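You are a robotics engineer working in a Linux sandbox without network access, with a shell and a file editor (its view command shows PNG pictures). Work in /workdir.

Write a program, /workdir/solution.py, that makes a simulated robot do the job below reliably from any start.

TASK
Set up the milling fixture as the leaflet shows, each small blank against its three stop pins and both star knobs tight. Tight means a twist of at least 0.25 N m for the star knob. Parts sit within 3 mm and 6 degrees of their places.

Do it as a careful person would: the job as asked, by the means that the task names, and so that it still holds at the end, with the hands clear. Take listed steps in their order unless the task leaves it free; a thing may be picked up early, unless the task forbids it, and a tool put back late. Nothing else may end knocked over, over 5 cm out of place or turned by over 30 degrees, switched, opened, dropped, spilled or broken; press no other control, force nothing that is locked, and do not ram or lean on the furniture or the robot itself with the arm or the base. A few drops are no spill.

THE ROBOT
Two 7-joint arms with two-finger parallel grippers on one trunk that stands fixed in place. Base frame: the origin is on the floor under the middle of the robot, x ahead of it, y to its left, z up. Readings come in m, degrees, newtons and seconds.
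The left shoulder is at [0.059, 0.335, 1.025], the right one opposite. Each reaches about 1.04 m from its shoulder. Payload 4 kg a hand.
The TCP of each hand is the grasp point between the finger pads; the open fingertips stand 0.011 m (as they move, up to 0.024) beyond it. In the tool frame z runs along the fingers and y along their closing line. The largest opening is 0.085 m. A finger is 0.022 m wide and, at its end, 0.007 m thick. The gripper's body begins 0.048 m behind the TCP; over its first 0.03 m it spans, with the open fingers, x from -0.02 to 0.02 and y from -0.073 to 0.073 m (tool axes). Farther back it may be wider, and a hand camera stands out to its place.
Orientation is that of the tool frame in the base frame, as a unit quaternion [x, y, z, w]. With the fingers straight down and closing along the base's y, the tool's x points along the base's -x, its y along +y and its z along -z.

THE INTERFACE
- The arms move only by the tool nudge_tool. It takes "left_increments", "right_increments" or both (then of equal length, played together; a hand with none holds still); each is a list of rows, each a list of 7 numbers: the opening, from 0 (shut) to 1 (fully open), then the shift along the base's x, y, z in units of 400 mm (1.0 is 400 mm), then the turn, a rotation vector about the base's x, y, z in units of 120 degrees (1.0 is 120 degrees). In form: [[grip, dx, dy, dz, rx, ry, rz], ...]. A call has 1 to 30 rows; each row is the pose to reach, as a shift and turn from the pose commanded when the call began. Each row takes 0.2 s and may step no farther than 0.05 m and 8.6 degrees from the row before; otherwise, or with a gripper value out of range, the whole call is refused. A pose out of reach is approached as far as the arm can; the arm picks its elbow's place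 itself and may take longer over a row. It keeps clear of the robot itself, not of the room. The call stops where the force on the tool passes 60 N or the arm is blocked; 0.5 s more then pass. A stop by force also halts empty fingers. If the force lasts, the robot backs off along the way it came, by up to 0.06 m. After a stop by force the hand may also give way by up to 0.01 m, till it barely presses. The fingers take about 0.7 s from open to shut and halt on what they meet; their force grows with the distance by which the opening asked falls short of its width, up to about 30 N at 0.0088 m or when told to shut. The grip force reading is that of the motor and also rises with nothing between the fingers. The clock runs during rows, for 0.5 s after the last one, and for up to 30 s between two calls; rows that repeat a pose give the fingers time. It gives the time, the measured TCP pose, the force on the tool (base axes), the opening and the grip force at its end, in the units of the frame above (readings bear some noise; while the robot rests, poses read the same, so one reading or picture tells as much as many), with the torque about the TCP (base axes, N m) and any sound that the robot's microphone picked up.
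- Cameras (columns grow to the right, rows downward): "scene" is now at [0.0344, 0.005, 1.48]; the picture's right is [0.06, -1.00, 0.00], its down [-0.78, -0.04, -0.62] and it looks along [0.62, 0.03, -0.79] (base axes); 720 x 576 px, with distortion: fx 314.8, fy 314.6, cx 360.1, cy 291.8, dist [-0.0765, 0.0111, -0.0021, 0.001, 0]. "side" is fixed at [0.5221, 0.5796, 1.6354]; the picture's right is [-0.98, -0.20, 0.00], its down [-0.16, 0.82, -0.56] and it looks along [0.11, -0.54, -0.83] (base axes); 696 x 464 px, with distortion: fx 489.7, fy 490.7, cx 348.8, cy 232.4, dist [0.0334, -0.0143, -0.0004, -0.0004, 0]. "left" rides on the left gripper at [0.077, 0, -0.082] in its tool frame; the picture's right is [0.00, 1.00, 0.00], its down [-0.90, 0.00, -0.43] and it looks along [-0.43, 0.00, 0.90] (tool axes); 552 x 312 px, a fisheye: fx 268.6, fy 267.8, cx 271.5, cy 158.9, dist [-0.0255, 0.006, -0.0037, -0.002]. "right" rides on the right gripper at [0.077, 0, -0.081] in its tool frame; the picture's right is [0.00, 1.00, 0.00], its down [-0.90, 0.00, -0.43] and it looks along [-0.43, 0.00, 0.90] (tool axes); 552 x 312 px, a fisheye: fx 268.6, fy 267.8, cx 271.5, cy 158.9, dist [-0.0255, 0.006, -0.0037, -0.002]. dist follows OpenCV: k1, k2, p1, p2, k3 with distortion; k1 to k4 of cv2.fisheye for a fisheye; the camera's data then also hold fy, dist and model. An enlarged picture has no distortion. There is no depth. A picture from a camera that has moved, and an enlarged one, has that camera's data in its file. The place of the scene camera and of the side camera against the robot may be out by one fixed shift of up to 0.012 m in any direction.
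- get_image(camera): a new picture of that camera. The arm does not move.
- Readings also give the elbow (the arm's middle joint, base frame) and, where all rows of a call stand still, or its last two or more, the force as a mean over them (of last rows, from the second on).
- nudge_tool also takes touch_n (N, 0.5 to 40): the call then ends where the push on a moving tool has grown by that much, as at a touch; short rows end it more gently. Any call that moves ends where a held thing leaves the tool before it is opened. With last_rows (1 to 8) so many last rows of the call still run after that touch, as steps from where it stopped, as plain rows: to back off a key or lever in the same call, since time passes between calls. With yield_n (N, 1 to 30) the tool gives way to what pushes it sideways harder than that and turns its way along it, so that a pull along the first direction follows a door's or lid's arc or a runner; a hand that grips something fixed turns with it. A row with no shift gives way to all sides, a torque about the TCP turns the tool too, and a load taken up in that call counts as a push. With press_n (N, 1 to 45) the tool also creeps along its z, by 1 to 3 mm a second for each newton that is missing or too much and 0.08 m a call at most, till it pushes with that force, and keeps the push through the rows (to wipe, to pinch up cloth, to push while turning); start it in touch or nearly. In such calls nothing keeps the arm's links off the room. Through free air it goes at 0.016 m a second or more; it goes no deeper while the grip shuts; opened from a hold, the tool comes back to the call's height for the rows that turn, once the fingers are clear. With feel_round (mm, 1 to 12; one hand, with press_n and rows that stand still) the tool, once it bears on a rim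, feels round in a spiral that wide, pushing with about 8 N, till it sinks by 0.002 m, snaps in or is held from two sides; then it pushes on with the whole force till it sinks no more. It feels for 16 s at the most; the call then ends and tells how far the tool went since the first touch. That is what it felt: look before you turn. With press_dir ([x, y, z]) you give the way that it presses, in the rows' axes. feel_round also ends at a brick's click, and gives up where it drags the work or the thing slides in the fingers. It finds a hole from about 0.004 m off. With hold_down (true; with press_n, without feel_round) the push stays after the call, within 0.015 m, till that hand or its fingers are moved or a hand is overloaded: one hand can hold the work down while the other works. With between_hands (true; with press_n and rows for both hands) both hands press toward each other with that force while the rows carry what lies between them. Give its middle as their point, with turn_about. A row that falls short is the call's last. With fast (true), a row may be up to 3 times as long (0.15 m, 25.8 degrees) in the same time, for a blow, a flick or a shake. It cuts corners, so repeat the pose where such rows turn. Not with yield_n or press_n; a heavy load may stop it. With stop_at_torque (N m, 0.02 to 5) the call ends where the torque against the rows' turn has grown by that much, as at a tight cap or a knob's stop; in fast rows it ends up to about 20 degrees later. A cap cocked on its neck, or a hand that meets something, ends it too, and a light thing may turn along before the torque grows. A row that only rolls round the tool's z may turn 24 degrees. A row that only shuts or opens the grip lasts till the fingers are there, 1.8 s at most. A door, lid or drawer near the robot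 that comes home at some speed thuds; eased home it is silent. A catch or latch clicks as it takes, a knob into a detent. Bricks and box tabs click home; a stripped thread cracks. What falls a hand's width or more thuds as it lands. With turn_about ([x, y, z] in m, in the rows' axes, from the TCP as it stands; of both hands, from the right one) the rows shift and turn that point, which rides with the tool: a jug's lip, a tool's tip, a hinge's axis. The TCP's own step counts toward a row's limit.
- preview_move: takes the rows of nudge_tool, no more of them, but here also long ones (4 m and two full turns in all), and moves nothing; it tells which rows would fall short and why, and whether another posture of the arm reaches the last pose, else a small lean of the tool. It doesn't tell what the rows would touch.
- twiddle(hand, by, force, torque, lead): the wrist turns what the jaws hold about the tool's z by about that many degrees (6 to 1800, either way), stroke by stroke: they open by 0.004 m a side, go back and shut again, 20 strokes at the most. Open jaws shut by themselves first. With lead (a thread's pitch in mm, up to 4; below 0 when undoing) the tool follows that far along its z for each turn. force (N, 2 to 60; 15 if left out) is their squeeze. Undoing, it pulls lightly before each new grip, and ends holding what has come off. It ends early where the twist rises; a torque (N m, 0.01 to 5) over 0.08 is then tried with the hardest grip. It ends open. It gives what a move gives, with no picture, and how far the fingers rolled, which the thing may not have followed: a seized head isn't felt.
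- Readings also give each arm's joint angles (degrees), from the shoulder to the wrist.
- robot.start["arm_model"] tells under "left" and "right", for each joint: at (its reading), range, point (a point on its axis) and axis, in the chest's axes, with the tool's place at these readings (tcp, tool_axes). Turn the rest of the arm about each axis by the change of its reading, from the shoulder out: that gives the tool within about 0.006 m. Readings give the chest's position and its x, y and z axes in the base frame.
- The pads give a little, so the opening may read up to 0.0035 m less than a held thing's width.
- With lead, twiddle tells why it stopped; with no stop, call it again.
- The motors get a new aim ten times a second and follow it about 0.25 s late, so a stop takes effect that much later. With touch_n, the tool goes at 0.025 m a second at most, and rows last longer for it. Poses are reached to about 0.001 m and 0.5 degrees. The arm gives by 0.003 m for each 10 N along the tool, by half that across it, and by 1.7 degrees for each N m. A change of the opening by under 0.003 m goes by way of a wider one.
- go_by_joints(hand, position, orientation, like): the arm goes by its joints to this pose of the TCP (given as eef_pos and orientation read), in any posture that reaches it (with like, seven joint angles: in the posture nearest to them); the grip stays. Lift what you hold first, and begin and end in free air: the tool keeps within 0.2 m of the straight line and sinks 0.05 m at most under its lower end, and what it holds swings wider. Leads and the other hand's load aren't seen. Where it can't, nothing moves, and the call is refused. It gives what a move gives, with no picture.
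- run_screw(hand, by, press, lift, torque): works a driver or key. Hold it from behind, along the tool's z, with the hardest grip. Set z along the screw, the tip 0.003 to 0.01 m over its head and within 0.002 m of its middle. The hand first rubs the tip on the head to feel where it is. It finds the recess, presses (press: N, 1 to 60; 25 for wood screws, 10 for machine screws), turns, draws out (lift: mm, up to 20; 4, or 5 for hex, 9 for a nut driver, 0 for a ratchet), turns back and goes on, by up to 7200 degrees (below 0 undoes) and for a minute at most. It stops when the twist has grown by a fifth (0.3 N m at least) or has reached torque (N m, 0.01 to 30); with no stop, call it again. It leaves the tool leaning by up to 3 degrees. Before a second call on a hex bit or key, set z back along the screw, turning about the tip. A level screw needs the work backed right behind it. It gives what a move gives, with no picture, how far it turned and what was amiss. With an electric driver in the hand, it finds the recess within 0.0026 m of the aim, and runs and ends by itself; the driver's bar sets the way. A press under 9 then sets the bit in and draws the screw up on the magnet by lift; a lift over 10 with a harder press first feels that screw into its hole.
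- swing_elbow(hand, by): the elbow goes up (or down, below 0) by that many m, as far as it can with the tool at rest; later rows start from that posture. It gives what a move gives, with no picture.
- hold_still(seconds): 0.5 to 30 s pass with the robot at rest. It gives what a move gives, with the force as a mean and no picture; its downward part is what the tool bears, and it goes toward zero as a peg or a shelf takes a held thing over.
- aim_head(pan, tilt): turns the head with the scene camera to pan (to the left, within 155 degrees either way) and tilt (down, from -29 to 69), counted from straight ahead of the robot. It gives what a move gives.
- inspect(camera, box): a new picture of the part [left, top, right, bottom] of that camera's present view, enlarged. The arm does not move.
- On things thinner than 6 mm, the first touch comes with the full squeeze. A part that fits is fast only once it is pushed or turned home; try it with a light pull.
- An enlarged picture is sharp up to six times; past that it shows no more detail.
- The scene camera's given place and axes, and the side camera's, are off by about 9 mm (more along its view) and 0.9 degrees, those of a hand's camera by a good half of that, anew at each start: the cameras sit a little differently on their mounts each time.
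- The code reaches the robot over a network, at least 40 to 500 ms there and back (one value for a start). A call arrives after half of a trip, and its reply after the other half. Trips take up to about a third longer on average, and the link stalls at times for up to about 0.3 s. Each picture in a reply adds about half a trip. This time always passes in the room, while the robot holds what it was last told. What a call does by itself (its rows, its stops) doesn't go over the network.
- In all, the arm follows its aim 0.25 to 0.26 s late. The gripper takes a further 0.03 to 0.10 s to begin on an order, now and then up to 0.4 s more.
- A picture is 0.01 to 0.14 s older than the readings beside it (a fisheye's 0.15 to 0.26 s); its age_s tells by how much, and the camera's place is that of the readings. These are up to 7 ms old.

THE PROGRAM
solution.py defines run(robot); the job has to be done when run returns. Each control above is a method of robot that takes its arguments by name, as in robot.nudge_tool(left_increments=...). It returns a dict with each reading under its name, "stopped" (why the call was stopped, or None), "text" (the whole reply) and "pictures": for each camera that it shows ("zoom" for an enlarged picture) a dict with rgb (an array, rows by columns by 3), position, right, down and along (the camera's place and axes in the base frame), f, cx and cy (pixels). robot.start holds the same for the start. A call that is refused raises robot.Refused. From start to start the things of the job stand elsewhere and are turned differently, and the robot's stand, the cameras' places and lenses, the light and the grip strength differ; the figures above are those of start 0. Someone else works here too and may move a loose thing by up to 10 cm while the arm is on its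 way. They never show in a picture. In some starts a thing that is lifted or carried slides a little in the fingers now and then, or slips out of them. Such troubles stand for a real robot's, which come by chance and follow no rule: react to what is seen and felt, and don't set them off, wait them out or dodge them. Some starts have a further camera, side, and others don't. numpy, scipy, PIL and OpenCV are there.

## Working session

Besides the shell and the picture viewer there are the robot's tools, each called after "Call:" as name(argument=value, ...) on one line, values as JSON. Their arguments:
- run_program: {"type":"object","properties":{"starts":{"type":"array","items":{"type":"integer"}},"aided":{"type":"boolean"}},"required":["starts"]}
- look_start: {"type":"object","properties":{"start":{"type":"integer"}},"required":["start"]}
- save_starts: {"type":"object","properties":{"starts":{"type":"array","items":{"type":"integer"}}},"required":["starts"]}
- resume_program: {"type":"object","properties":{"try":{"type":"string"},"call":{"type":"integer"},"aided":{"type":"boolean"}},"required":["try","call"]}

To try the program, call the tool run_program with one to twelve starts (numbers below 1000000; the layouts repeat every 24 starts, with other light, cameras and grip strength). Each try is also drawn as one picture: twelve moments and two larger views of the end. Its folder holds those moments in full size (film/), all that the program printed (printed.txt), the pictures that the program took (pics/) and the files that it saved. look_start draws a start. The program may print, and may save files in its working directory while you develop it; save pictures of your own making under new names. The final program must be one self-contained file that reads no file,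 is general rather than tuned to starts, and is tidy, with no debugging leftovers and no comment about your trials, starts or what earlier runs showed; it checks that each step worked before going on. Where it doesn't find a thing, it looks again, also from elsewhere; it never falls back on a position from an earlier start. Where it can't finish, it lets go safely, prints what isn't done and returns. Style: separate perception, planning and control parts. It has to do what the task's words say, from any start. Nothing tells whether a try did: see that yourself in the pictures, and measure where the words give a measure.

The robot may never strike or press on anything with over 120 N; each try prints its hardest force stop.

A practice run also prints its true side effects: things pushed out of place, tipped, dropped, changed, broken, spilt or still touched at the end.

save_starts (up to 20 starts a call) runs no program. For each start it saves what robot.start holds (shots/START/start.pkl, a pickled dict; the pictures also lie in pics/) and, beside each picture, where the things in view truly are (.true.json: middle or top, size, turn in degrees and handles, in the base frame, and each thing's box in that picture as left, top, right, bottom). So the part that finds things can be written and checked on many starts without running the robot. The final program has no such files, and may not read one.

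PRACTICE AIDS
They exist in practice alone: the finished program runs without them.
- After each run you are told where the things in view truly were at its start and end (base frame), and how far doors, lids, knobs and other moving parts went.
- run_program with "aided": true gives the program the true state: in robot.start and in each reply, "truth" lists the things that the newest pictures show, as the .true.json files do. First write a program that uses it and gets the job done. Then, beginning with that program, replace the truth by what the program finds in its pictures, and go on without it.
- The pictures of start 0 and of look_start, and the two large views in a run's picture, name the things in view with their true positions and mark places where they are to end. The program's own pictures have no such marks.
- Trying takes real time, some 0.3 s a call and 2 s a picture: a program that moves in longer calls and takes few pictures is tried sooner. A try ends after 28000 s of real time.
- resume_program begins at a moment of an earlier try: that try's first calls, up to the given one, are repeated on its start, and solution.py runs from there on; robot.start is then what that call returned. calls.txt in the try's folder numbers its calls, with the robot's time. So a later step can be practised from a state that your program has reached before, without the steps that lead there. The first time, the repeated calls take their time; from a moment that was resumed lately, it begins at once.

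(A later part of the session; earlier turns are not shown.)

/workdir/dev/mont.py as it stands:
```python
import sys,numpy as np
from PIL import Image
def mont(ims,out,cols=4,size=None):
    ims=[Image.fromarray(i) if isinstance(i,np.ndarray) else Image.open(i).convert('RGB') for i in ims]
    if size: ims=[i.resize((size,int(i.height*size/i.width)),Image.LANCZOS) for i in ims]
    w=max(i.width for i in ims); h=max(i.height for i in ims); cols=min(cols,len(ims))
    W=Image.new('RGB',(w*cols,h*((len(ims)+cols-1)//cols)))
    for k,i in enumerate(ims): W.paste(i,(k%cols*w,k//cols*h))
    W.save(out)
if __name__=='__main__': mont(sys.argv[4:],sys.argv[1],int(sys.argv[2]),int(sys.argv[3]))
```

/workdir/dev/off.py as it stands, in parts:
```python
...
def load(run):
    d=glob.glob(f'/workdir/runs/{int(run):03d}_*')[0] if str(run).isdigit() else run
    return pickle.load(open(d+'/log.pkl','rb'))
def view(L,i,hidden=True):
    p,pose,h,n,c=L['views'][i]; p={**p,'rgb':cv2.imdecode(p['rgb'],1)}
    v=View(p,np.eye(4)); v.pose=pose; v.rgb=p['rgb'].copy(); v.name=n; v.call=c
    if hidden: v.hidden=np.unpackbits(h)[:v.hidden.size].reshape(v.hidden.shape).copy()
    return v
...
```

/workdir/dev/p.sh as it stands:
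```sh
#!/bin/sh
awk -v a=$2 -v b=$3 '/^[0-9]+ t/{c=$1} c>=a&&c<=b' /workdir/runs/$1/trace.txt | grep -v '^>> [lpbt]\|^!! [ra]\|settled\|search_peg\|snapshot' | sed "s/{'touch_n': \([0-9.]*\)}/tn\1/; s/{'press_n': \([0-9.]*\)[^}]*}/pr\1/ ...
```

```bash
cd /workdir/dev; cat > /tmp/a.py <<'E'
from off import *
L=load('/workdir/runs/033_start123'); print([(i,v[3]) for i,v in enumerate(L['views']) if 80<i<104]); O=[view(L,82).rgb, view(L,97).rgb]
L=load('/workdir/runs/033_start131'); O+=[view(L,24).rgb, view(L,75).rgb]
L=load('/workdir/runs/033_start127'); n=len(L['views']); O+=[view(L,n-1).rgb]
L=load('/workdir/runs/033_start121'); O+=[view(L,144).rgb]
mont(O,'/tmp/m1.png',3,470)
E
python3 - < /tmp/a.py
```

```text
[(81, 'right'), (82, 'scene'), (83, 'scene'), (84, 'scene'), (85, 'left'), (86, 'left'), (87, 'left'), (88, 'left'), (89, 'left'), (90, 'left'), (91, 'left'), (92, 'left'), (93, 'left'), (94, 'left'), (95, 'left'), (96, 'left'), (97, 'right'), (98, 'right'), (99, 'right'), (100, 'right'), (101, 'scene'), (102, 'scene'), (103, 'scene')]
```

View /tmp/m1.png

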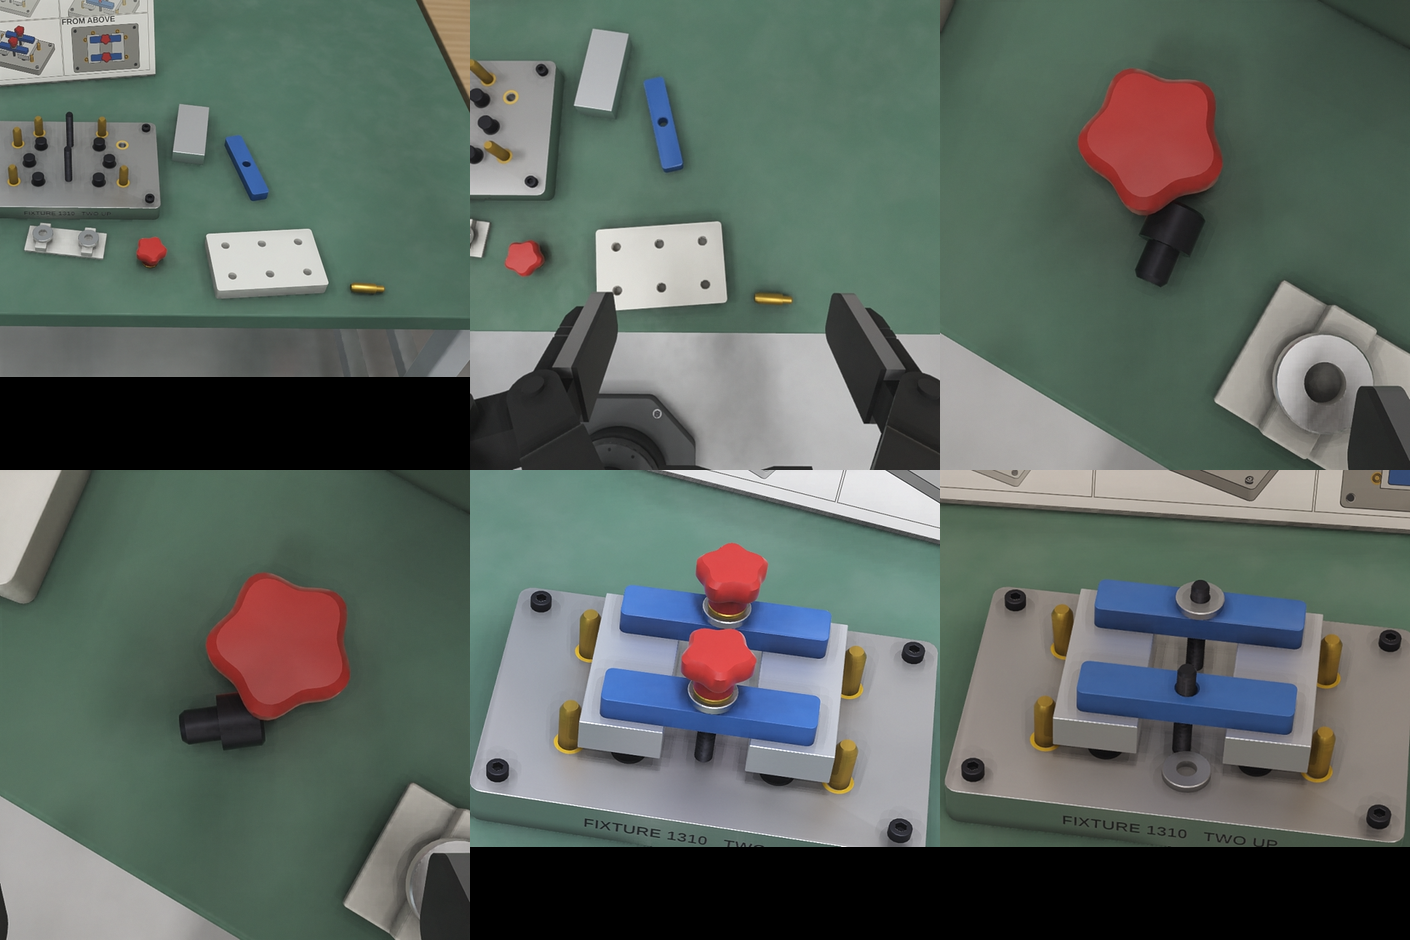

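```bash
cd /workdir/dev; ./p.sh 033_start127 800 830 150 | grep "^[0-9]"; for c in 850 851 852 853 900 901 902 903 1000 1001 1002 1003 1100 1101 1102 1103; do ./p.sh 033_start127 $c $c 150| grep "^[0-9]"; done; echo; ./p.sh 033_start127 1190 1235 150 | grep "^[0-9]" | grep -v " g4[89] \| n2 g0"
```

```text
801 l n11 g52 d[ -0.8 -0. -45.8] tn5.0 <569.6 156.7 778.7 h-2.5 t22.1> F [ 0.1 -0.2 -1.1] T [-0.02, 0.0, 0.0] w52.3/0 
802 l n2 g52 d[-0.6 0.1 0.1] <569.1 157.9 778.7 h-2.5 t22.1> F [ 0.5 0.4 -0.2] T [-0.01, 0.0, -0.03] w52.3/0 
803 l n2 g52 d[-0.2 -0.9 0.1] <568.5 156.8 779.0 h-2.5 t22.1> F [ 0.9 -0.3 0.3] T [0.0, 0.02, -0.01] w52.3/0 
804 l n3 g0 d[0. 0. 0.] <568.4 156.7 778.9 h-2.7 t22.2> F [-0.1 -0. 0.4] T [0.05, -0.04, 0.01] w35.9/27 
805 l n3 g0 d[0. 0. 8.] <568.1 156.5 787.1 h-2.7 t22.2> F [-0.9 0.5 0.1] T [0.02, -0.01, -0.01] w35.9/26 
806 l n12 g0 d[ 121.6 -111.5 87. ] <689.5 44.8 875.1 h-30.1 t22.2> F [-0.1 0.1 -0.3] T [-0.01, 0.0, 0.01] w35.9/27 
807 l n4 g0 d[ 0.1 0. -9.2] tn4.0 <689.8 43.8 865.2 h-30.1 t22.2> F [-0.2 -0.4 0.1] T [0.03, -0.02, 0.01] w35.9/27 
808 l n2 g0 d[ 0.1 0.8 -0.2] <689.9 43.3 864.2 h-30.1 t21.8> F [ 2.1 -0.6 -2.4] T [-0.1, -0.08, 0.08] w35.9/26 
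809 l n6 g0 d[ 0. 0. -9.8] tn5.0 <689.9 43.4 864.2 h-30.1 t21.9> F [ 1.4 -2.7 -0.1] T [-0.01, -0.03, -0.03] w35.9/27 STOP touch 
810 l n7 g0 d[ 2.9 2.8 -0.3] {'stop_at_torque': 0.35, 'press_n': 3.0, 'press_dir': [0, 0, -1]} <692.0 44.9 864.1 h-65.9 t22.2> F [ 0.5 -4.3 2.7] T [-0
811 l n2 g48 d[0. 0. 0.] <692.0 44.9 864.1 h-65.9 t22.2> F [ 0.1 -0.1 -0. ] T [0.02, 0.03, 0.0] w48.4/0 
812 l n10 g48 d[-4.3 -4. -0. ] <688.7 43.8 861.3 h6.2 t21.7> F [-0.2 0. 0.6] T [0.0, -0.01, -0.04] w48.4/0 
813 l n2 g0 d[0. 0. 0.] <688.3 40.9 862.1 h5.8 t21.8> F [ 0.8 -2.3 0. ] T [-0.17, -0.01, 0.01] w35.9/27 
814 l n11 g0 d[4.4 4.1 0.3] {'stop_at_torque': 0.35, 'press_n': 3.0, 'press_dir': [0, 0, -1]} <692.3 44.4 861.8 h-66.0 t22.0> F [ 0.3 -2.9 2.9] T [-0.
815 l n2 g48 d[0. 0. 0.] <692.7 47.8 859.0 h-66.0 t22.0> F [ 0.2 -0.4 0.5] T [-0.04, -0.01, 0.01] w48.1/0 
816 l n10 g48 d[-4.2 -5.8 4.6] <688.5 43.5 862.8 h6.3 t21.6> F [ 0.8 -0.1 0.2] T [-0.01, -0.04, 0.02] w48.1/0 
817 l n2 g0 d[0. 0. 0.] <688.5 40.8 863.6 h6.0 t21.7> F [-0. -1.9 -0.2] T [-0.19, -0.03, 0.05] w35.7/27 
818 l n11 g0 d[ 4.4 4.1 -0.2] {'stop_at_torque': 0.35, 'press_n': 3.0, 'press_dir': [0, 0, -1]} <692.2 44.4 863.5 h-66.2 t22.0> F [ 0.8 -4.4 2. ] T [-
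819 l n2 g48 d[0. 0. 0.] <692.3 44.5 863.5 h-66.3 t22.0> F [ 0.2 -0.3 0.2] T [-0.04, 0.05, 0.03] w48.7/0 
820 l n10 g48 d[-4.3 -3.9 -0. ] <688.4 43.7 861.1 h6.0 t22.1> F [0. 0.5 0. ] T [0.02, 0.01, -0.01] w48.7/0 
821 l n2 g0 d[0. 0. 0.] <688.4 41.0 861.6 h5.7 t22.0> F [ 1.3 -2.7 -0.1] T [-0.18, -0.05, -0.04] w35.8/27 
822 l n11 g0 d[4.4 3.9 0. ] {'stop_at_torque': 0.35} <692.5 44.6 861.4 h-66.0 t21.9> F [-0.5 -3.6 -0.1] T [-0.03, 0.23, 0.03] w35.8/27 
823 l n2 g48 d[0. 0. 0.] <692.5 44.6 861.4 h-65.8 t21.9> F [0.1 0.1 0. ] T [0.02, -0.01, -0.05] w47.9/0 
824 l n10 g48 d[-4.3 -3.9 0.2] <689.4 44.0 861.7 h5.9 t22.0> F [-0.6 0.3 -0.4] T [-0.01, -0.01, -0.01] w47.7/0 
825 l n2 g0 d[0. 0. 0.] <688.7 40.9 862.3 h5.9 t21.9> F [ 0.1 -2.9 0.6] T [-0.16, 0.04, -0.04] w35.8/27 
826 l n11 g0 d[ 4.2 3.8 -0.1] {'stop_at_torque': 0.35} <692.5 44.4 862.0 h-66.1 t22.2> F [-0.4 -4.9 0.8] T [0.0, 0.01, 0.05] w35.8/27 
827 l n2 g48 d[0. 0. 0.] <692.5 44.3 862.0 h-66.0 t22.1> F [ 0.1 -0.5 0.1] T [-0.01, 0.0, 0.02] w47.8/0 
828 l n10 g48 d[-4.3 -3.9 0.1] <688.9 42.9 861.5 h6.1 t21.8> F [ 0.7 0.7 -0.1] T [-0.03, -0.02, -0.01] w47.8/0 
829 l n2 g0 d[0. 0. 0.] <688.7 41.1 861.9 h5.9 t21.9> F [ 0.7 -1.8 0.4] T [-0.18, -0.02, 0.05] w35.7/27 
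830 l n11 g0 d[ 4.3 4.2 -0. ] {'stop_at_torque': 0.35} <692.6 44.3 861.8 h-66.1 t22.0> F [ 0.6 -4.5 1.2] T [-0.03, 0.05, 0.01] w35.7/26 
850 l n11 g0 d[ 4.2 3.8 -0.3] {'stop_at_torque': 0.35} <692.5 43.4 861.9 h-66.2 t22.2> F [-1.3 -4.2 3.1] T [-0.03, 0.02, 0.03] w36.6/26 
851 l n2 g48 d[0. 0. 0.] <692.5 43.4 861.9 h-66.2 t22.2> F [ 0.1 -0.1 -0.2] T [0.01, -0.02, 0.02] w48.6/0 
852 l n10 g48 d[-4.3 -3.7 -0.1] <688.5 44.1 860.6 h5.7 t21.7> F [ 0.7 0.6 -0.8] T [0.0, 0.0, -0.01] w48.6/0 
853 l n2 g0 d[0. 0. 0.] <688.6 40.0 861.7 h5.9 t21.8> F [ 0.4 -3.7 0.6] T [-0.01, 0.01, -0.03] w37.0/27 
900 l n10 g48 d[-4.3 -3.9 -0.1] <688.5 47.9 856.9 h5.9 t20.8> F [-3.2 -4.7 -1.4] T [-0.05, 0.04, -0.05] w49.1/2 
901 l n2 g0 d[0. 0. 0.] <688.9 41.0 858.4 h5.8 t21.2> F [ -1.3 -10.3 0.5] T [0.13, 0.05, -0.06] w35.7/26 
902 l n11 g0 d[ 4.4 4.1 -0.3] {'stop_at_torque': 0.35} <692.6 44.3 857.9 h-66.1 t21.6> F [ -0.7 -12.7 1.8] T [-0.26, 0.22, -0.03] w35.7/27 
903 l n2 g48 d[0. 0. 0.] <692.7 44.2 858.0 h-65.8 t21.7> F [-0.3 -0.3 -0. ] T [-0.01, -0.01, 0.0] w48.1/0 
1000 l n10 g48 d[-4.3 -4. 0.1] <690.6 48.3 853.6 h5.5 t20.9> F [-3.8 -7.9 0. ] T [-0.14, 0.06, -0.09] w50.0/4 
1001 l n2 g0 d[0. 0. 0.] <690.5 41.2 855.4 h5.7 t21.1> F [ -2.5 -11.4 0.1] T [0.18, -0.09, -0.07] w35.6/26 
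1002 l n11 g0 d[4.4 4.1 0. ] {'stop_at_torque': 0.35} <693.0 43.1 855.2 h-66.2 t22.3> F [ 1.9 -20.9 -0.1] T [-0.28, 0.16, 0.04] w35.6/27 
1003 l n2 g48 d[0. 0. 0.] <693.0 43.6 855.1 h-66.1 t22.3> F [ 0.1 -0.4 -0.2] T [0.01, -0.02, 0.02] w48.5/0 
1100 l n10 g48 d[-4.3 -4. 0. ] <688.4 48.4 852.9 h5.6 t20.5> F [ -6.1 -11.5 -0.2] T [-0.14, 0.07, -0.14] w50.4/6 
1101 l n2 g0 d[0. 0. 0.] <688.3 40.5 855.2 h5.3 t20.5> F [ -4.7 -17.1 0.5] T [-0.18, 0.02, -0.05] w35.9/27 
1102 l n11 g0 d[4.4 4.1 0. ] {'stop_at_torque': 0.35} <691.8 45.5 854.9 h-66.3 t21.8> F [ -4.4 -20.5 0.4] T [-0.24, 0.04, -0.03] w35.6/27 
1103 l n2 g48 d[0. 0. 0.] <691.6 45.7 854.8 h-66.1 t21.6> F [-0.1 -0.2 -0. ] T [0.0, -0.02, -0.01] w48.5/0 

1190 r n18 g52 d[190.4 489.1 -99.8] <689.2 38.4 902.2 h38.2 t22.3> F [0.1 0.5 0.1] T [-0.01, -0.04, 0.01] w52.1/0 q [23, 50, -10, 60, 6, 47, 5] 
1192 r n11 g52 d[ -1.8 -0.1 -46.3] tn5.0 <688.4 42.6 856.2 h35.9 t22.1> F [0.3 0.2 1. ] T [-0.01, 0.03, 0.0] w52.1/0 
1193 r n2 g52 d[-0. -2.7 -1.5] <687.7 39.8 853.9 h35.2 t22.2> F [ 0.3 0.1 -0.2] T [0.03, -0.02, 0.04] w52.1/0 
1194 r n3 g0 d[0. 0. 0.] <688.7 38.5 854.9 h35.4 t22.1> F [ 0.2 -2.1 1.1] T [0.07, 0.04, 0.01] w35.9/27 
1195 r n7 g0 d[0.3 5. 2.4] {'stop_at_torque': 0.35, 'press_n': 3.0, 'press_dir': [0, 0, -1]} <688.5 41.2 854.9 h-0.7 t22.1> F [-0.6 -4.9 2. ] T [0.05,
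1199 r n11 g0 d[-1.9 1.9 3.6] {'stop_at_torque': 0.35, 'press_n': 3.0, 'press_dir': [0, 0, -1]} <692.5 40.8 852.3 h-0.8 t22.5> F [ 6.2 -0.6 3. ] T [-0
1203 r n11 g0 d[1.3 5.5 4.9] {'stop_at_torque': 0.35, 'press_n': 3.0, 'press_dir': [0, 0, -1]} <687.9 40.6 851.6 h-0.8 t22.0> F [-3. -3.7 2.5] T [0.04
1207 r n11 g0 d[-2.3 5.1 0.5] {'stop_at_torque': 0.35} <691.6 40.6 854.0 h-0.9 t22.3> F [ 1.9 -3. 0. ] T [0.12, 0.07, -0.01] w36.5/27 
1211 r n11 g0 d[-2. 5.4 0.2] {'stop_at_torque': 0.35} <690.2 40.9 855.0 h-0.6 t22.5> F [ 2.9 -3.6 1.2] T [0.04, -0.02, 0.03] w36.7/26 
1215 r n11 g0 d[-2.1 5.4 0.2] {'stop_at_torque': 0.35} <690.5 39.1 855.3 h37.4 t22.4> F [ 1.1 0.8 -0.4] T [-0.01, -0.03, -0.15] w36.7/27 STOP the torq
1216 r n4 g0 d[-1.9 0.8 0.6] <690.5 39.3 855.3 h31.2 t22.3> F [ 4.9 0.2 -1.7] T [-0.07, -0.2, 0.35] w36.7/27 
1217 r n4 g0 d[-0.1 0.5 0. ] <690.4 39.6 855.3 h25.3 t22.5> F [ 5.2 -0.1 -2.5] T [0.26, 0.04, 0.32] w36.7/26 
1218 r n4 g0 d[-0. 0.5 0. ] <691.7 39.9 855.3 h19.1 t22.5> F [ 7.2 0.5 -3.2] T [0.2, -0.13, 0.24] w36.7/27 
1219 r n4 g0 d[0. 0.5 0. ] <692.6 39.5 855.6 h12.8 t22.5> F [9.8 1.7 0.2] T [0.13, -0.16, 0.11] w36.1/27 
1220 r n4 g0 d[0.1 0.6 0. ] <691.0 39.3 855.5 h7.1 t22.2> F [ 3.4 -1.9 0.3] T [0.18, -0.04, 0.26] w36.1/27 
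1221 r n4 g0 d[0.1 0.5 0. ] <690.7 39.0 855.5 h0.8 t22.4> F [ 2.2 -2.6 0.3] T [0.0, -0.05, 0.17] w36.1/28 
1225 r n4 g0 d[-0.8 0.6 0. ] <692.6 36.0 856.0 h66.7 t22.2> F [ 4.5 -0.9 -0.2] T [-0.03, -0.17, 0.26] w35.8/25 
1226 r n4 g0 d[-0.4 0.4 0. ] <691.8 36.7 856.0 h60.4 t22.4> F [7.1 0.9 0.1] T [0.03, -0.15, 0.22] w36.2/26 
1227 r n4 g0 d[-0.4 0.4 0. ] <691.7 37.9 856.0 h54.3 t22.4> F [ 6.8 0.4 -0.1] T [-0.04, -0.21, 0.33] w36.2/26 
1228 r n4 g0 d[-0.3 0.4 0. ] <690.5 37.2 856.1 h48.4 t21.9> F [ 3.5 -1.7 0.4] T [-0.03, -0.12, 0.37] w36.7/27 
1229 r n4 g0 d[-0.2 0.5 0. ] <690.5 38.4 856.0 h42.5 t22.3> F [ 3. -1.3 0. ] T [-0.13, -0.11, 0.35] w37.0/26 
1230 r n4 g0 d[-0.2 0.5 0. ] <689.7 38.7 856.0 h36.0 t22.2> F [ 2.2 -1.8 0.8] T [-0.07, -0.02, 0.2] w37.0/26 
1231 r n4 g0 d[-0.2 0.6 0. ] <690.9 40.1 856.0 h29.6 t22.2> F [ 4.6 -0.4 0.2] T [0.04, 0.06, 0.2] w36.0/26 
1232 r n4 g0 d[-0.1 0.6 0. ] <691.5 40.4 855.9 h23.1 t22.4> F [ 5.7 -1.1 0.1] T [0.09, -0.02, 0.45] w36.5/26 
1233 r n4 g0 d[-0. 0.6 0. ] <691.0 40.0 856.0 h16.7 t22.4> F [ 4.9 -2.3 0.1] T [-0.05, -0.17, 0.37] w36.8/26 
1234 r n3 g44 d[0. 0. 0.] <691.0 40.0 856.0 h16.7 t22.4> F [ 0.1 0. -0.1] T [0.01, -0.01, 0.02] w43.8/0 
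1235 r n6 g44 d[ 0. 0. 46.] <688.0 42.6 902.8 h16.2 t22.4> F [0.2 0. 0. ] T [-0.01, 0.01, 0.0] w43.8/0 
```

```bash
cd /workdir; wc -l src/*.py; cat src/a_model.py; cat dev/build.sh; cat dev/resume.py
```

```text
  330 src/a_model.py
  564 src/b_perception.py
  357 src/c_planning.py
  336 src/d_control.py
  324 src/e_job.py
 1911 total
"""Set up the milling fixture as its leaflet shows.

Order: six rest buttons, six stop pins, two blanks (each pushed against its three pins), two bridge
clamps, two washers, two star knobs (screwed tight).

The file has five parts: models, perception, planning, control, and the job that ties them together.
Lengths are in mm and angles in degrees; a pose is a 4 x 4 matrix in the robot's base frame.
"""
import contextlib
import copy
import itertools
from dataclasses import dataclass, replace
from functools import lru_cache

import cv2
import numpy as np
from scipy.ndimage import distance_transform_edt, map_coordinates
from scipy.optimize import least_squares, minimize
from scipy.spatial.transform import Rotation


class Trouble(Exception):
    """A step did not work as planned."""


class NotSeen(Trouble):
    """A thing does not show where it was expected."""


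# ======================================================================================================
# Models: poses, the fixture, its parts and the gripper
# ======================================================================================================

def shift(x=0.0, y=0.0, z=0.0):
    pose = np.eye(4)
    pose[:3, 3] = x, y, z
    return pose


def turn(x=0.0, y=0.0, z=0.0):
    """The pose that turns by this rotation vector."""
    pose = np.eye(4)
    pose[:3, :3] = cv2.Rodrigues(np.radians([float(x), float(y), float(z)]))[0]
    return pose


def turn_about(point, vector):
    return shift(*point) @ turn(*vector) @ shift(*-np.asarray(point))


def inverse(pose):
    return np.linalg.inv(pose)


def apply(pose, points):
    return np.asarray(points) @ pose[:3, :3].T + pose[:3, 3]


def origin(pose):
    return pose[:3, 3].copy()


def heading(pose):
    """Direction of the pose's x axis, seen from above."""
    return np.degrees(np.arctan2(pose[1, 0], pose[0, 0]))


def tilt(pose):
    """Angle between the pose's z axis and the upright."""
    return np.degrees(np.arccos(np.clip(pose[2, 2], -1, 1)))


def wrap(angle, period=360.0):
    return (angle + period / 2) % period - period / 2


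def difference(start, end):
    """Shift and rotation vector, in base axes, that lead from one pose to another."""
    rotation = Rotation.from_matrix(end[:3, :3] @ start[:3, :3].T)
    return origin(end) - origin(start), rotation.as_rotvec(degrees=True)


def blend(start, end, share):
    offset, rotation = difference(start, end)
    return shift(*offset * share) @ turn_about(origin(start), rotation * share) @ start


def raised(pose, height):
    return shift(z=height) @ pose


def leaning(azimuth, lean):
    """Tool orientation with the fingers down and leaning toward the azimuth, the camera on top."""
    return turn(z=azimuth) @ turn(y=-lean) @ turn(x=180)


def circle(radius, z, count=48):
    angle = (np.arange(count) + 0.5) * 2 * np.pi / count
    return np.c_[radius * np.cos(angle), radius * np.sin(angle), np.full(count, float(z))]


def turned(*profile):
    """Points on a round body, from pairs of radius and height."""
    return np.concatenate([circle(radius, z) for radius, z in profile])


def rounded_box(length, width, radius, z):
    corners = circle(radius, z, 24)
    return corners + np.sign(corners) * [length / 2 - radius, width / 2 - radius, 0]


def star(scale, z):
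    """Outline of the star knob's five lobes, one of them on the x axis."""
    angle = np.arange(120) * 2 * np.pi / 120
    radius = scale * (17.7 + 1.7 * np.cos(5 * angle))
    return np.c_[radius * np.cos(angle), radius * np.sin(angle), np.full(120, float(z))]


@dataclass(frozen=True, eq=False)
class Kind:
    """A sort of thing. Its frame lies in the middle of the face it rests on, x along its length."""
    name: str
    length: float
    width: float
    height: float
    corner: float               # radius of its corners, seen from above
    colour: str = 'grey'
    shank: float = 0.0          # length of the shank below the resting face
    period: float = 180.0       # turn after which it looks the same; 0 for a round thing
    hull: np.ndarray = None     # points whose silhouette is the edge that shows in pictures
    bore: float = 0.0           # radius of the hole through its top
    entry: float = 0.0          # height over its place at which it meets its hole, pins or stud
    solids: tuple = ()          # its head and its shank, each as the points of a convex hull
    lying: tuple = (90, 115)    # the tilts from which it comes to lie on its side when let go


PEG_SHANK = turned((4.9, 0), (4.9, -9.5), (3.8, -11.5))
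BUTTON = Kind('rest button', 16, 16, 11.5, 8, 'black', shank=11.5, period=0, entry=11.5,
              hull=turned((8, 10.5), (7.2, 11.5)), solids=(turned((8, 0), (8, 10.5), (7.2, 11.5)), PEG_SHANK))
PIN_HEAD = turned((6, 0), (6, 24), (4.2, 28.5))
PIN = Kind('stop pin', 12, 12, 28.5, 6, 'brass', shank=11.5, period=0, entry=11.5,
           hull=PIN_HEAD, solids=(PIN_HEAD, PEG_SHANK))
BLANK = Kind('small blank', 100, 44, 20, 0.5, entry=17, hull=rounded_box(99.8, 43.9, 0.5, 20))
# Against the plate, which is as grey as itself, a blank shows by the bright inner edge of its bevel.
BLANK_ON_PLATE = replace(BLANK, colour='bright', hull=rounded_box(99.2, 43.2, 0.5, 20))
CLAMP = Kind('bridge clamp', 112, 24, 14, 4, 'blue', bore=6, entry=26.5,
             hull=np.r_[rounded_box(112, 24, 4, 0), rounded_box(112, 24, 4, 14)])
WASHER = Kind('thick washer', 26, 26, 5, 13, period=0, bore=5.5, entry=12.5, hull=circle(12.6, 5))
KNOB = Kind('star knob', 39, 39, 31, 19.5, 'red', period=72, entry=7.5,
            hull=np.r_[star(1, 20), star(1, 27), star(0.85, 31)])
RACK = Kind('rack', 136, 86, 18.3, 5, 'white',
            hull=np.r_[rounded_box(136, 86, 5, 0), rounded_box(136, 86, 5, 18)])
TRAY = Kind('washer tray', 100, 40, 4, 1, hull=rounded_box(100, 40, 1, 4))
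RIB = Kind('rib of the washer tray', 14, 40, 12, 1)
PLATE = Kind('fixture plate', 160, 240, 0, 8)
STUD = Kind('stud', 10, 10, 58, 5, 'black', period=0, hull=turned((4.75, 0), (4.75, 57.4)))
SCREW = Kind('corner screw', 13, 13, 6, 6.5, 'black', period=0, hull=turned((6, 0), (6, 5.2)))
RING = Kind('yellow ring', 18, 18, 0, 9, 'brass')
BENCH = Kind('bench', 2000, 2000, 0, 1)

# A part that has fallen is handled like a peg (a rest button or a stop pin): as a head and a shank along z.
AS_FALLEN = {BUTTON: BUTTON, PIN: PIN,
             KNOB: Kind(KNOB.name, 36, 36, 11, 18, 'red', shank=20, period=0, lying=(75, 92),
                        solids=(turned((18, 0), (18, 7), (15.3, 11)), turned((10, 0), (10, -20)))),
             CLAMP: Kind(CLAMP.name, 14, 24, 112, 1, 'blue', lying=(90, 90),
                         solids=(apply(shift(7, 0, 56) @ turn(y=-90), CLAMP.hull),))}


@dataclass(eq=False)
class Thing:
    kind: Kind
    pose: np.ndarray

    @property
    def top(self):
        return self.pose[2, 3] + self.kind.height

    def is_among(self, things):
        """Whether one of the things is of its kind and at its place."""
        return any(thing.kind is self.kind and distance_to(thing, origin(self.pose)) < 0 for thing in things)

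    def points(self, depth=0.0):
        """Points round its top, and at a depth below the face it rests on."""
        kind = self.kind
        rim = rounded_box(kind.length, kind.width, kind.corner, 0)
        rim = np.concatenate([rim * [scale, 1, 1] for scale in (1, 0.6, 0.2)])
        return apply(self.pose, np.r_[rim + [0, 0, kind.height], rim - [0, 0, depth]])

    def surface(self):
        """Points on its head and its shank."""
        return apply(self.pose, np.concatenate(self.kind.solids))


# Places in the plate's frame, which lies in the middle of its top face.
PLATE_THICKNESS = 25.0
BUTTON_HOLES = [(30, -40), (-2, -54), (-36, -40), (30, 40), (-2, 54), (-36, 40)]
PIN_HOLES = [(56, 44), (34, 72), (-36, 72), (56, -44), (34, -72), (-36, -72)]
RINGS = np.array([(x, y, 0.0) for x, y in PIN_HOLES + BUTTON_HOLES])
BLANK_PLACES = [(0, 44), (0, -44)]
STUDS = [(32, 0), (-32, 0)]
SCREWS = list(itertools.product((-66, 66), (-106, 106)))
RACK_SLOTS = list(itertools.product((-46, 0, 46), (-23, 23)))
TRAY_SLOTS = [(-29, 0), (29, 0)]

THREAD_PITCH = 1.5
TIGHT = 0.25                    # N m

FULL_OPENING = 85.0
PAD_HALF_WIDTH = 11.0
CAMERA_ON_TOOL = np.array([77.0, 0.0, -82.0])
CAMERA_AXIS = np.array([-0.43, 0.0, 0.903])


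def fingertip(opening):
    """How far the fingertips stand beyond the TCP; they swing forward as they close."""
    return np.sqrt(57.5 ** 2 - (opening / 2 - 5.7) ** 2) - 33.0


@lru_cache(maxsize=None)
def gripper_blocks(opening):
    """The hand as convex blocks in the tool frame: (outline in y and z, lowest x, highest x)."""
    gap, tip = opening / 2, fingertip(opening)
    elbow = -66 - opening / 4
    finger = [
        ([(gap, tip), (gap + 7.5, tip), (gap + 7.5, tip - 38), (gap, tip - 38)], PAD_HALF_WIDTH),
        ([(gap + 7, tip - 6.5), (gap + 12.5, tip - 6.5), (gap + 14.5, tip - 12), (gap + 14.5, tip - 38),
          (gap + 7, tip - 38)], 7.5),
        ([(gap + 7, tip - 18), (gap + 14.5, tip - 18), (gap + 31, tip - 47), (gap + 32.5, tip - 52),
          (gap + 2, tip - 52), (gap + 2, tip - 40)], 11),
        ([(gap + 32.5, tip - 50), (66 + opening / 12, elbow), (52, elbow - 8), (gap + 20, tip - 52)], 11),
        ([(gap + 1.5, tip - 39), (gap + 14, tip - 39), (20, -78), (7, -78)], 16),
    ]
    blocks = [(np.array(outline) * [side, 1], -half, half) for outline, half in finger for side in (1, -1)]
    blocks.append((np.array([(-20, -51), (20, -51), (43, -86), (-43, -86)]), -20, 20))
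    blocks.append((np.array([(-38, -105), (38, -105), (38, -150), (-38, -150)]), -38, 38))
    blocks.append((np.array([(-18, -86), (18, -86), (18, -125), (-18, -125)]), -57, -36))
    blocks.append((np.array([(-22, -72), (22, -72), (22, -115), (-22, -115)]), 50, 104))
    return blocks


@lru_cache(maxsize=None)
def gripper_points(opening):
    """Points on the hand's surface, in the tool frame."""
    points = []
    for outline, low, high in gripper_blocks(opening):
        pitch = 3.5 if outline[:, 1].max() > -50 else 8.0
        for start, end in zip(outline, np.roll(outline, -1, axis=0)):
            edge = np.linspace(start, end, int(np.linalg.norm(end - start) / pitch) + 1, endpoint=False)
            for x in np.linspace(low, high, int((high - low) / pitch) + 2):
                points.append(np.c_[np.full(len(edge), x), edge])
    return np.concatenate(points)


def distance_to(thing, points):
    """Signed distance from points to a thing, taken as solid from its top down to the bench."""
    kind = thing.kind
    local = (points - thing.pose[:3, 3]) @ thing.pose[:3, :3]
    x = np.abs(local[..., 0]) - kind.length / 2 + kind.corner
    y = np.abs(local[..., 1]) - kind.width / 2 + kind.corner
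    side = np.hypot(np.maximum(x, 0), np.maximum(y, 0)) + np.minimum(np.maximum(x, y), 0) - kind.corner
    up = local[..., 2] - kind.height
    return np.hypot(np.maximum(side, 0), np.maximum(up, 0)) + np.minimum(np.maximum(side, up), 0)


def clearance(points, obstacles, enough=30.0):
    """The least distance from the points to any of the obstacles, up to what is enough."""
    low, high = points.min(axis=0), points.max(axis=0)
    least = enough
    for thing in obstacles:
        gap = np.linalg.norm((origin(thing.pose).clip(low, high) - origin(thing.pose))[:2])
        if gap < np.hypot(thing.kind.length, thing.kind.width) / 2 + least:
            near = points[points[:, 2] < thing.top + least]
            least = distance_to(thing, near).min(initial=least)
    return least


def floor_under(point, things):
    """The height of the highest thing under a point."""
    return max(thing.top for thing in things if distance_to(thing, np.r_[point[:2], -1000]) < 0)


def bounds(part):
    """An upright box round a part that lies in any way."""
    frame = turn(z=heading(part.pose @ turn(z=90)))
    points = apply(inverse(frame), part.surface())
    low, high = points.min(axis=0), points.max(axis=0)
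    kind = Kind('fallen part', *(high - low) / [1, 1, 2], min(part.kind.corner, *(high - low)[:2] / 2))
    return Thing(kind, frame @ shift(*(low + high) / 2))


def fixture_things(plate):
    """The bench and the bare fixture as obstacles."""
    return ([Thing(BENCH, raised(plate, -PLATE_THICKNESS)), Thing(PLATE, plate)]
            + [Thing(kind, plate @ shift(*at))
               for kind, places in ((STUD, STUDS), (SCREW, SCREWS), (RING, PIN_HOLES)) for at in places])


def toward_pins(blank, plate):
    """The shift that brings a blank on the fixture one millimetre nearer to each of its pins."""
    return plate[:3, :3] @ [1, np.sign(apply(inverse(plate), origin(blank.pose))[1]), 0]


def press_on_pins(blank, plate):
    """How far a blank on the fixture stands past touching each of its three pins, were they fixed."""
    gaps = distance_to(blank, apply(plate, [(x, y, 0) for x, y in PIN_HOLES])) - PIN.width / 2
    return -np.sort(gaps)[:3]


def holes_in(things):
    """The poses of the holes for pegs in those of the things that have any."""
    places = {PLATE: PIN_HOLES + BUTTON_HOLES, RACK: RACK_SLOTS}
    return [thing.pose @ shift(*at, thing.kind.height) for thing in things for at in places.get(thing.kind, [])]


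def stands_in(peg, holes, within=3.5):
    return tilt(peg.pose) < 1 and any(np.linalg.norm(origin(hole) - origin(peg.pose)) < within for hole in holes)


def leaflet_steps(plate):
    """The leaflet's steps in their order, each as the list of its parts at their places."""
    on_blanks = BUTTON.height + BLANK.height
    layers = [(BUTTON, BUTTON_HOLES, 0, 0),
              (PIN, PIN_HOLES, 0, 0),
              (BLANK, BLANK_PLACES, BUTTON.height, 0),
              (CLAMP, STUDS, on_blanks, 90),
              (WASHER, STUDS, on_blanks + CLAMP.height, 0),
              (KNOB, STUDS, on_blanks + CLAMP.height + WASHER.height, 0)]
    return [[Thing(kind, plate @ shift(x, y, z) @ turn(z=yaw)) for x, y in places]
            for kind, places, z, yaw in layers]

#!/bin/sh
# build.sh [final | extra.py]
cd /workdir
cat src/a_model.py src/b_perception.py src/c_planning.py src/d_control.py src/e_job.py > dev/core.py
if [ "$1" = final ]; then cp dev/core.py solution.py; else cat dev/core.py dev/wrap.py $1 > solution.py; fi
python3 -m py_compile solution.py && wc -l dev/core.py
"""resume.py RUN:CALL ... [body.py] : builds solution.py that restores the job's state (snapshot just after, else before CALL) and runs body (job, robot in scope)"""
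import sys,pickle,base64,os,textwrap,re
from off import load
S={}; body="for goals in job.steps:\n    if job.open(goals): job.do_step(goals)\n"
for a in sys.argv[1:]:
    if a.endswith('.py'): body=open(a).read(); continue
    r,call=a.split(':'); call=int(call); d='/workdir/runs/'+r; L=load(d)
    k=min([c for c in L['snap'] if call<=c<=call+3] or [max(c for c in L['snap'] if c<=call)])
    t=float(re.search(rf'^{call} t(\S+)',open(d+'/trace.txt').read(),re.M)[1])
    S[t]=dict(plate=L['plate'],mounts=L['mounts'],lenses=L['lenses'],call=call,**L['snap'][k])
open('/tmp/extra.py','w').write(f"def _main(robot):\n    S = _pk.loads(__import__('base64').b64decode({base64.b64encode(pickle.dumps(S))!r}))\n    job = _restore(robot, S[min(S, key=lambda t: abs(t - robot.start['t']))])\n"+textwrap.indent(body,'    '))
os.system('/workdir/dev/build.sh /tmp/extra.py')
```

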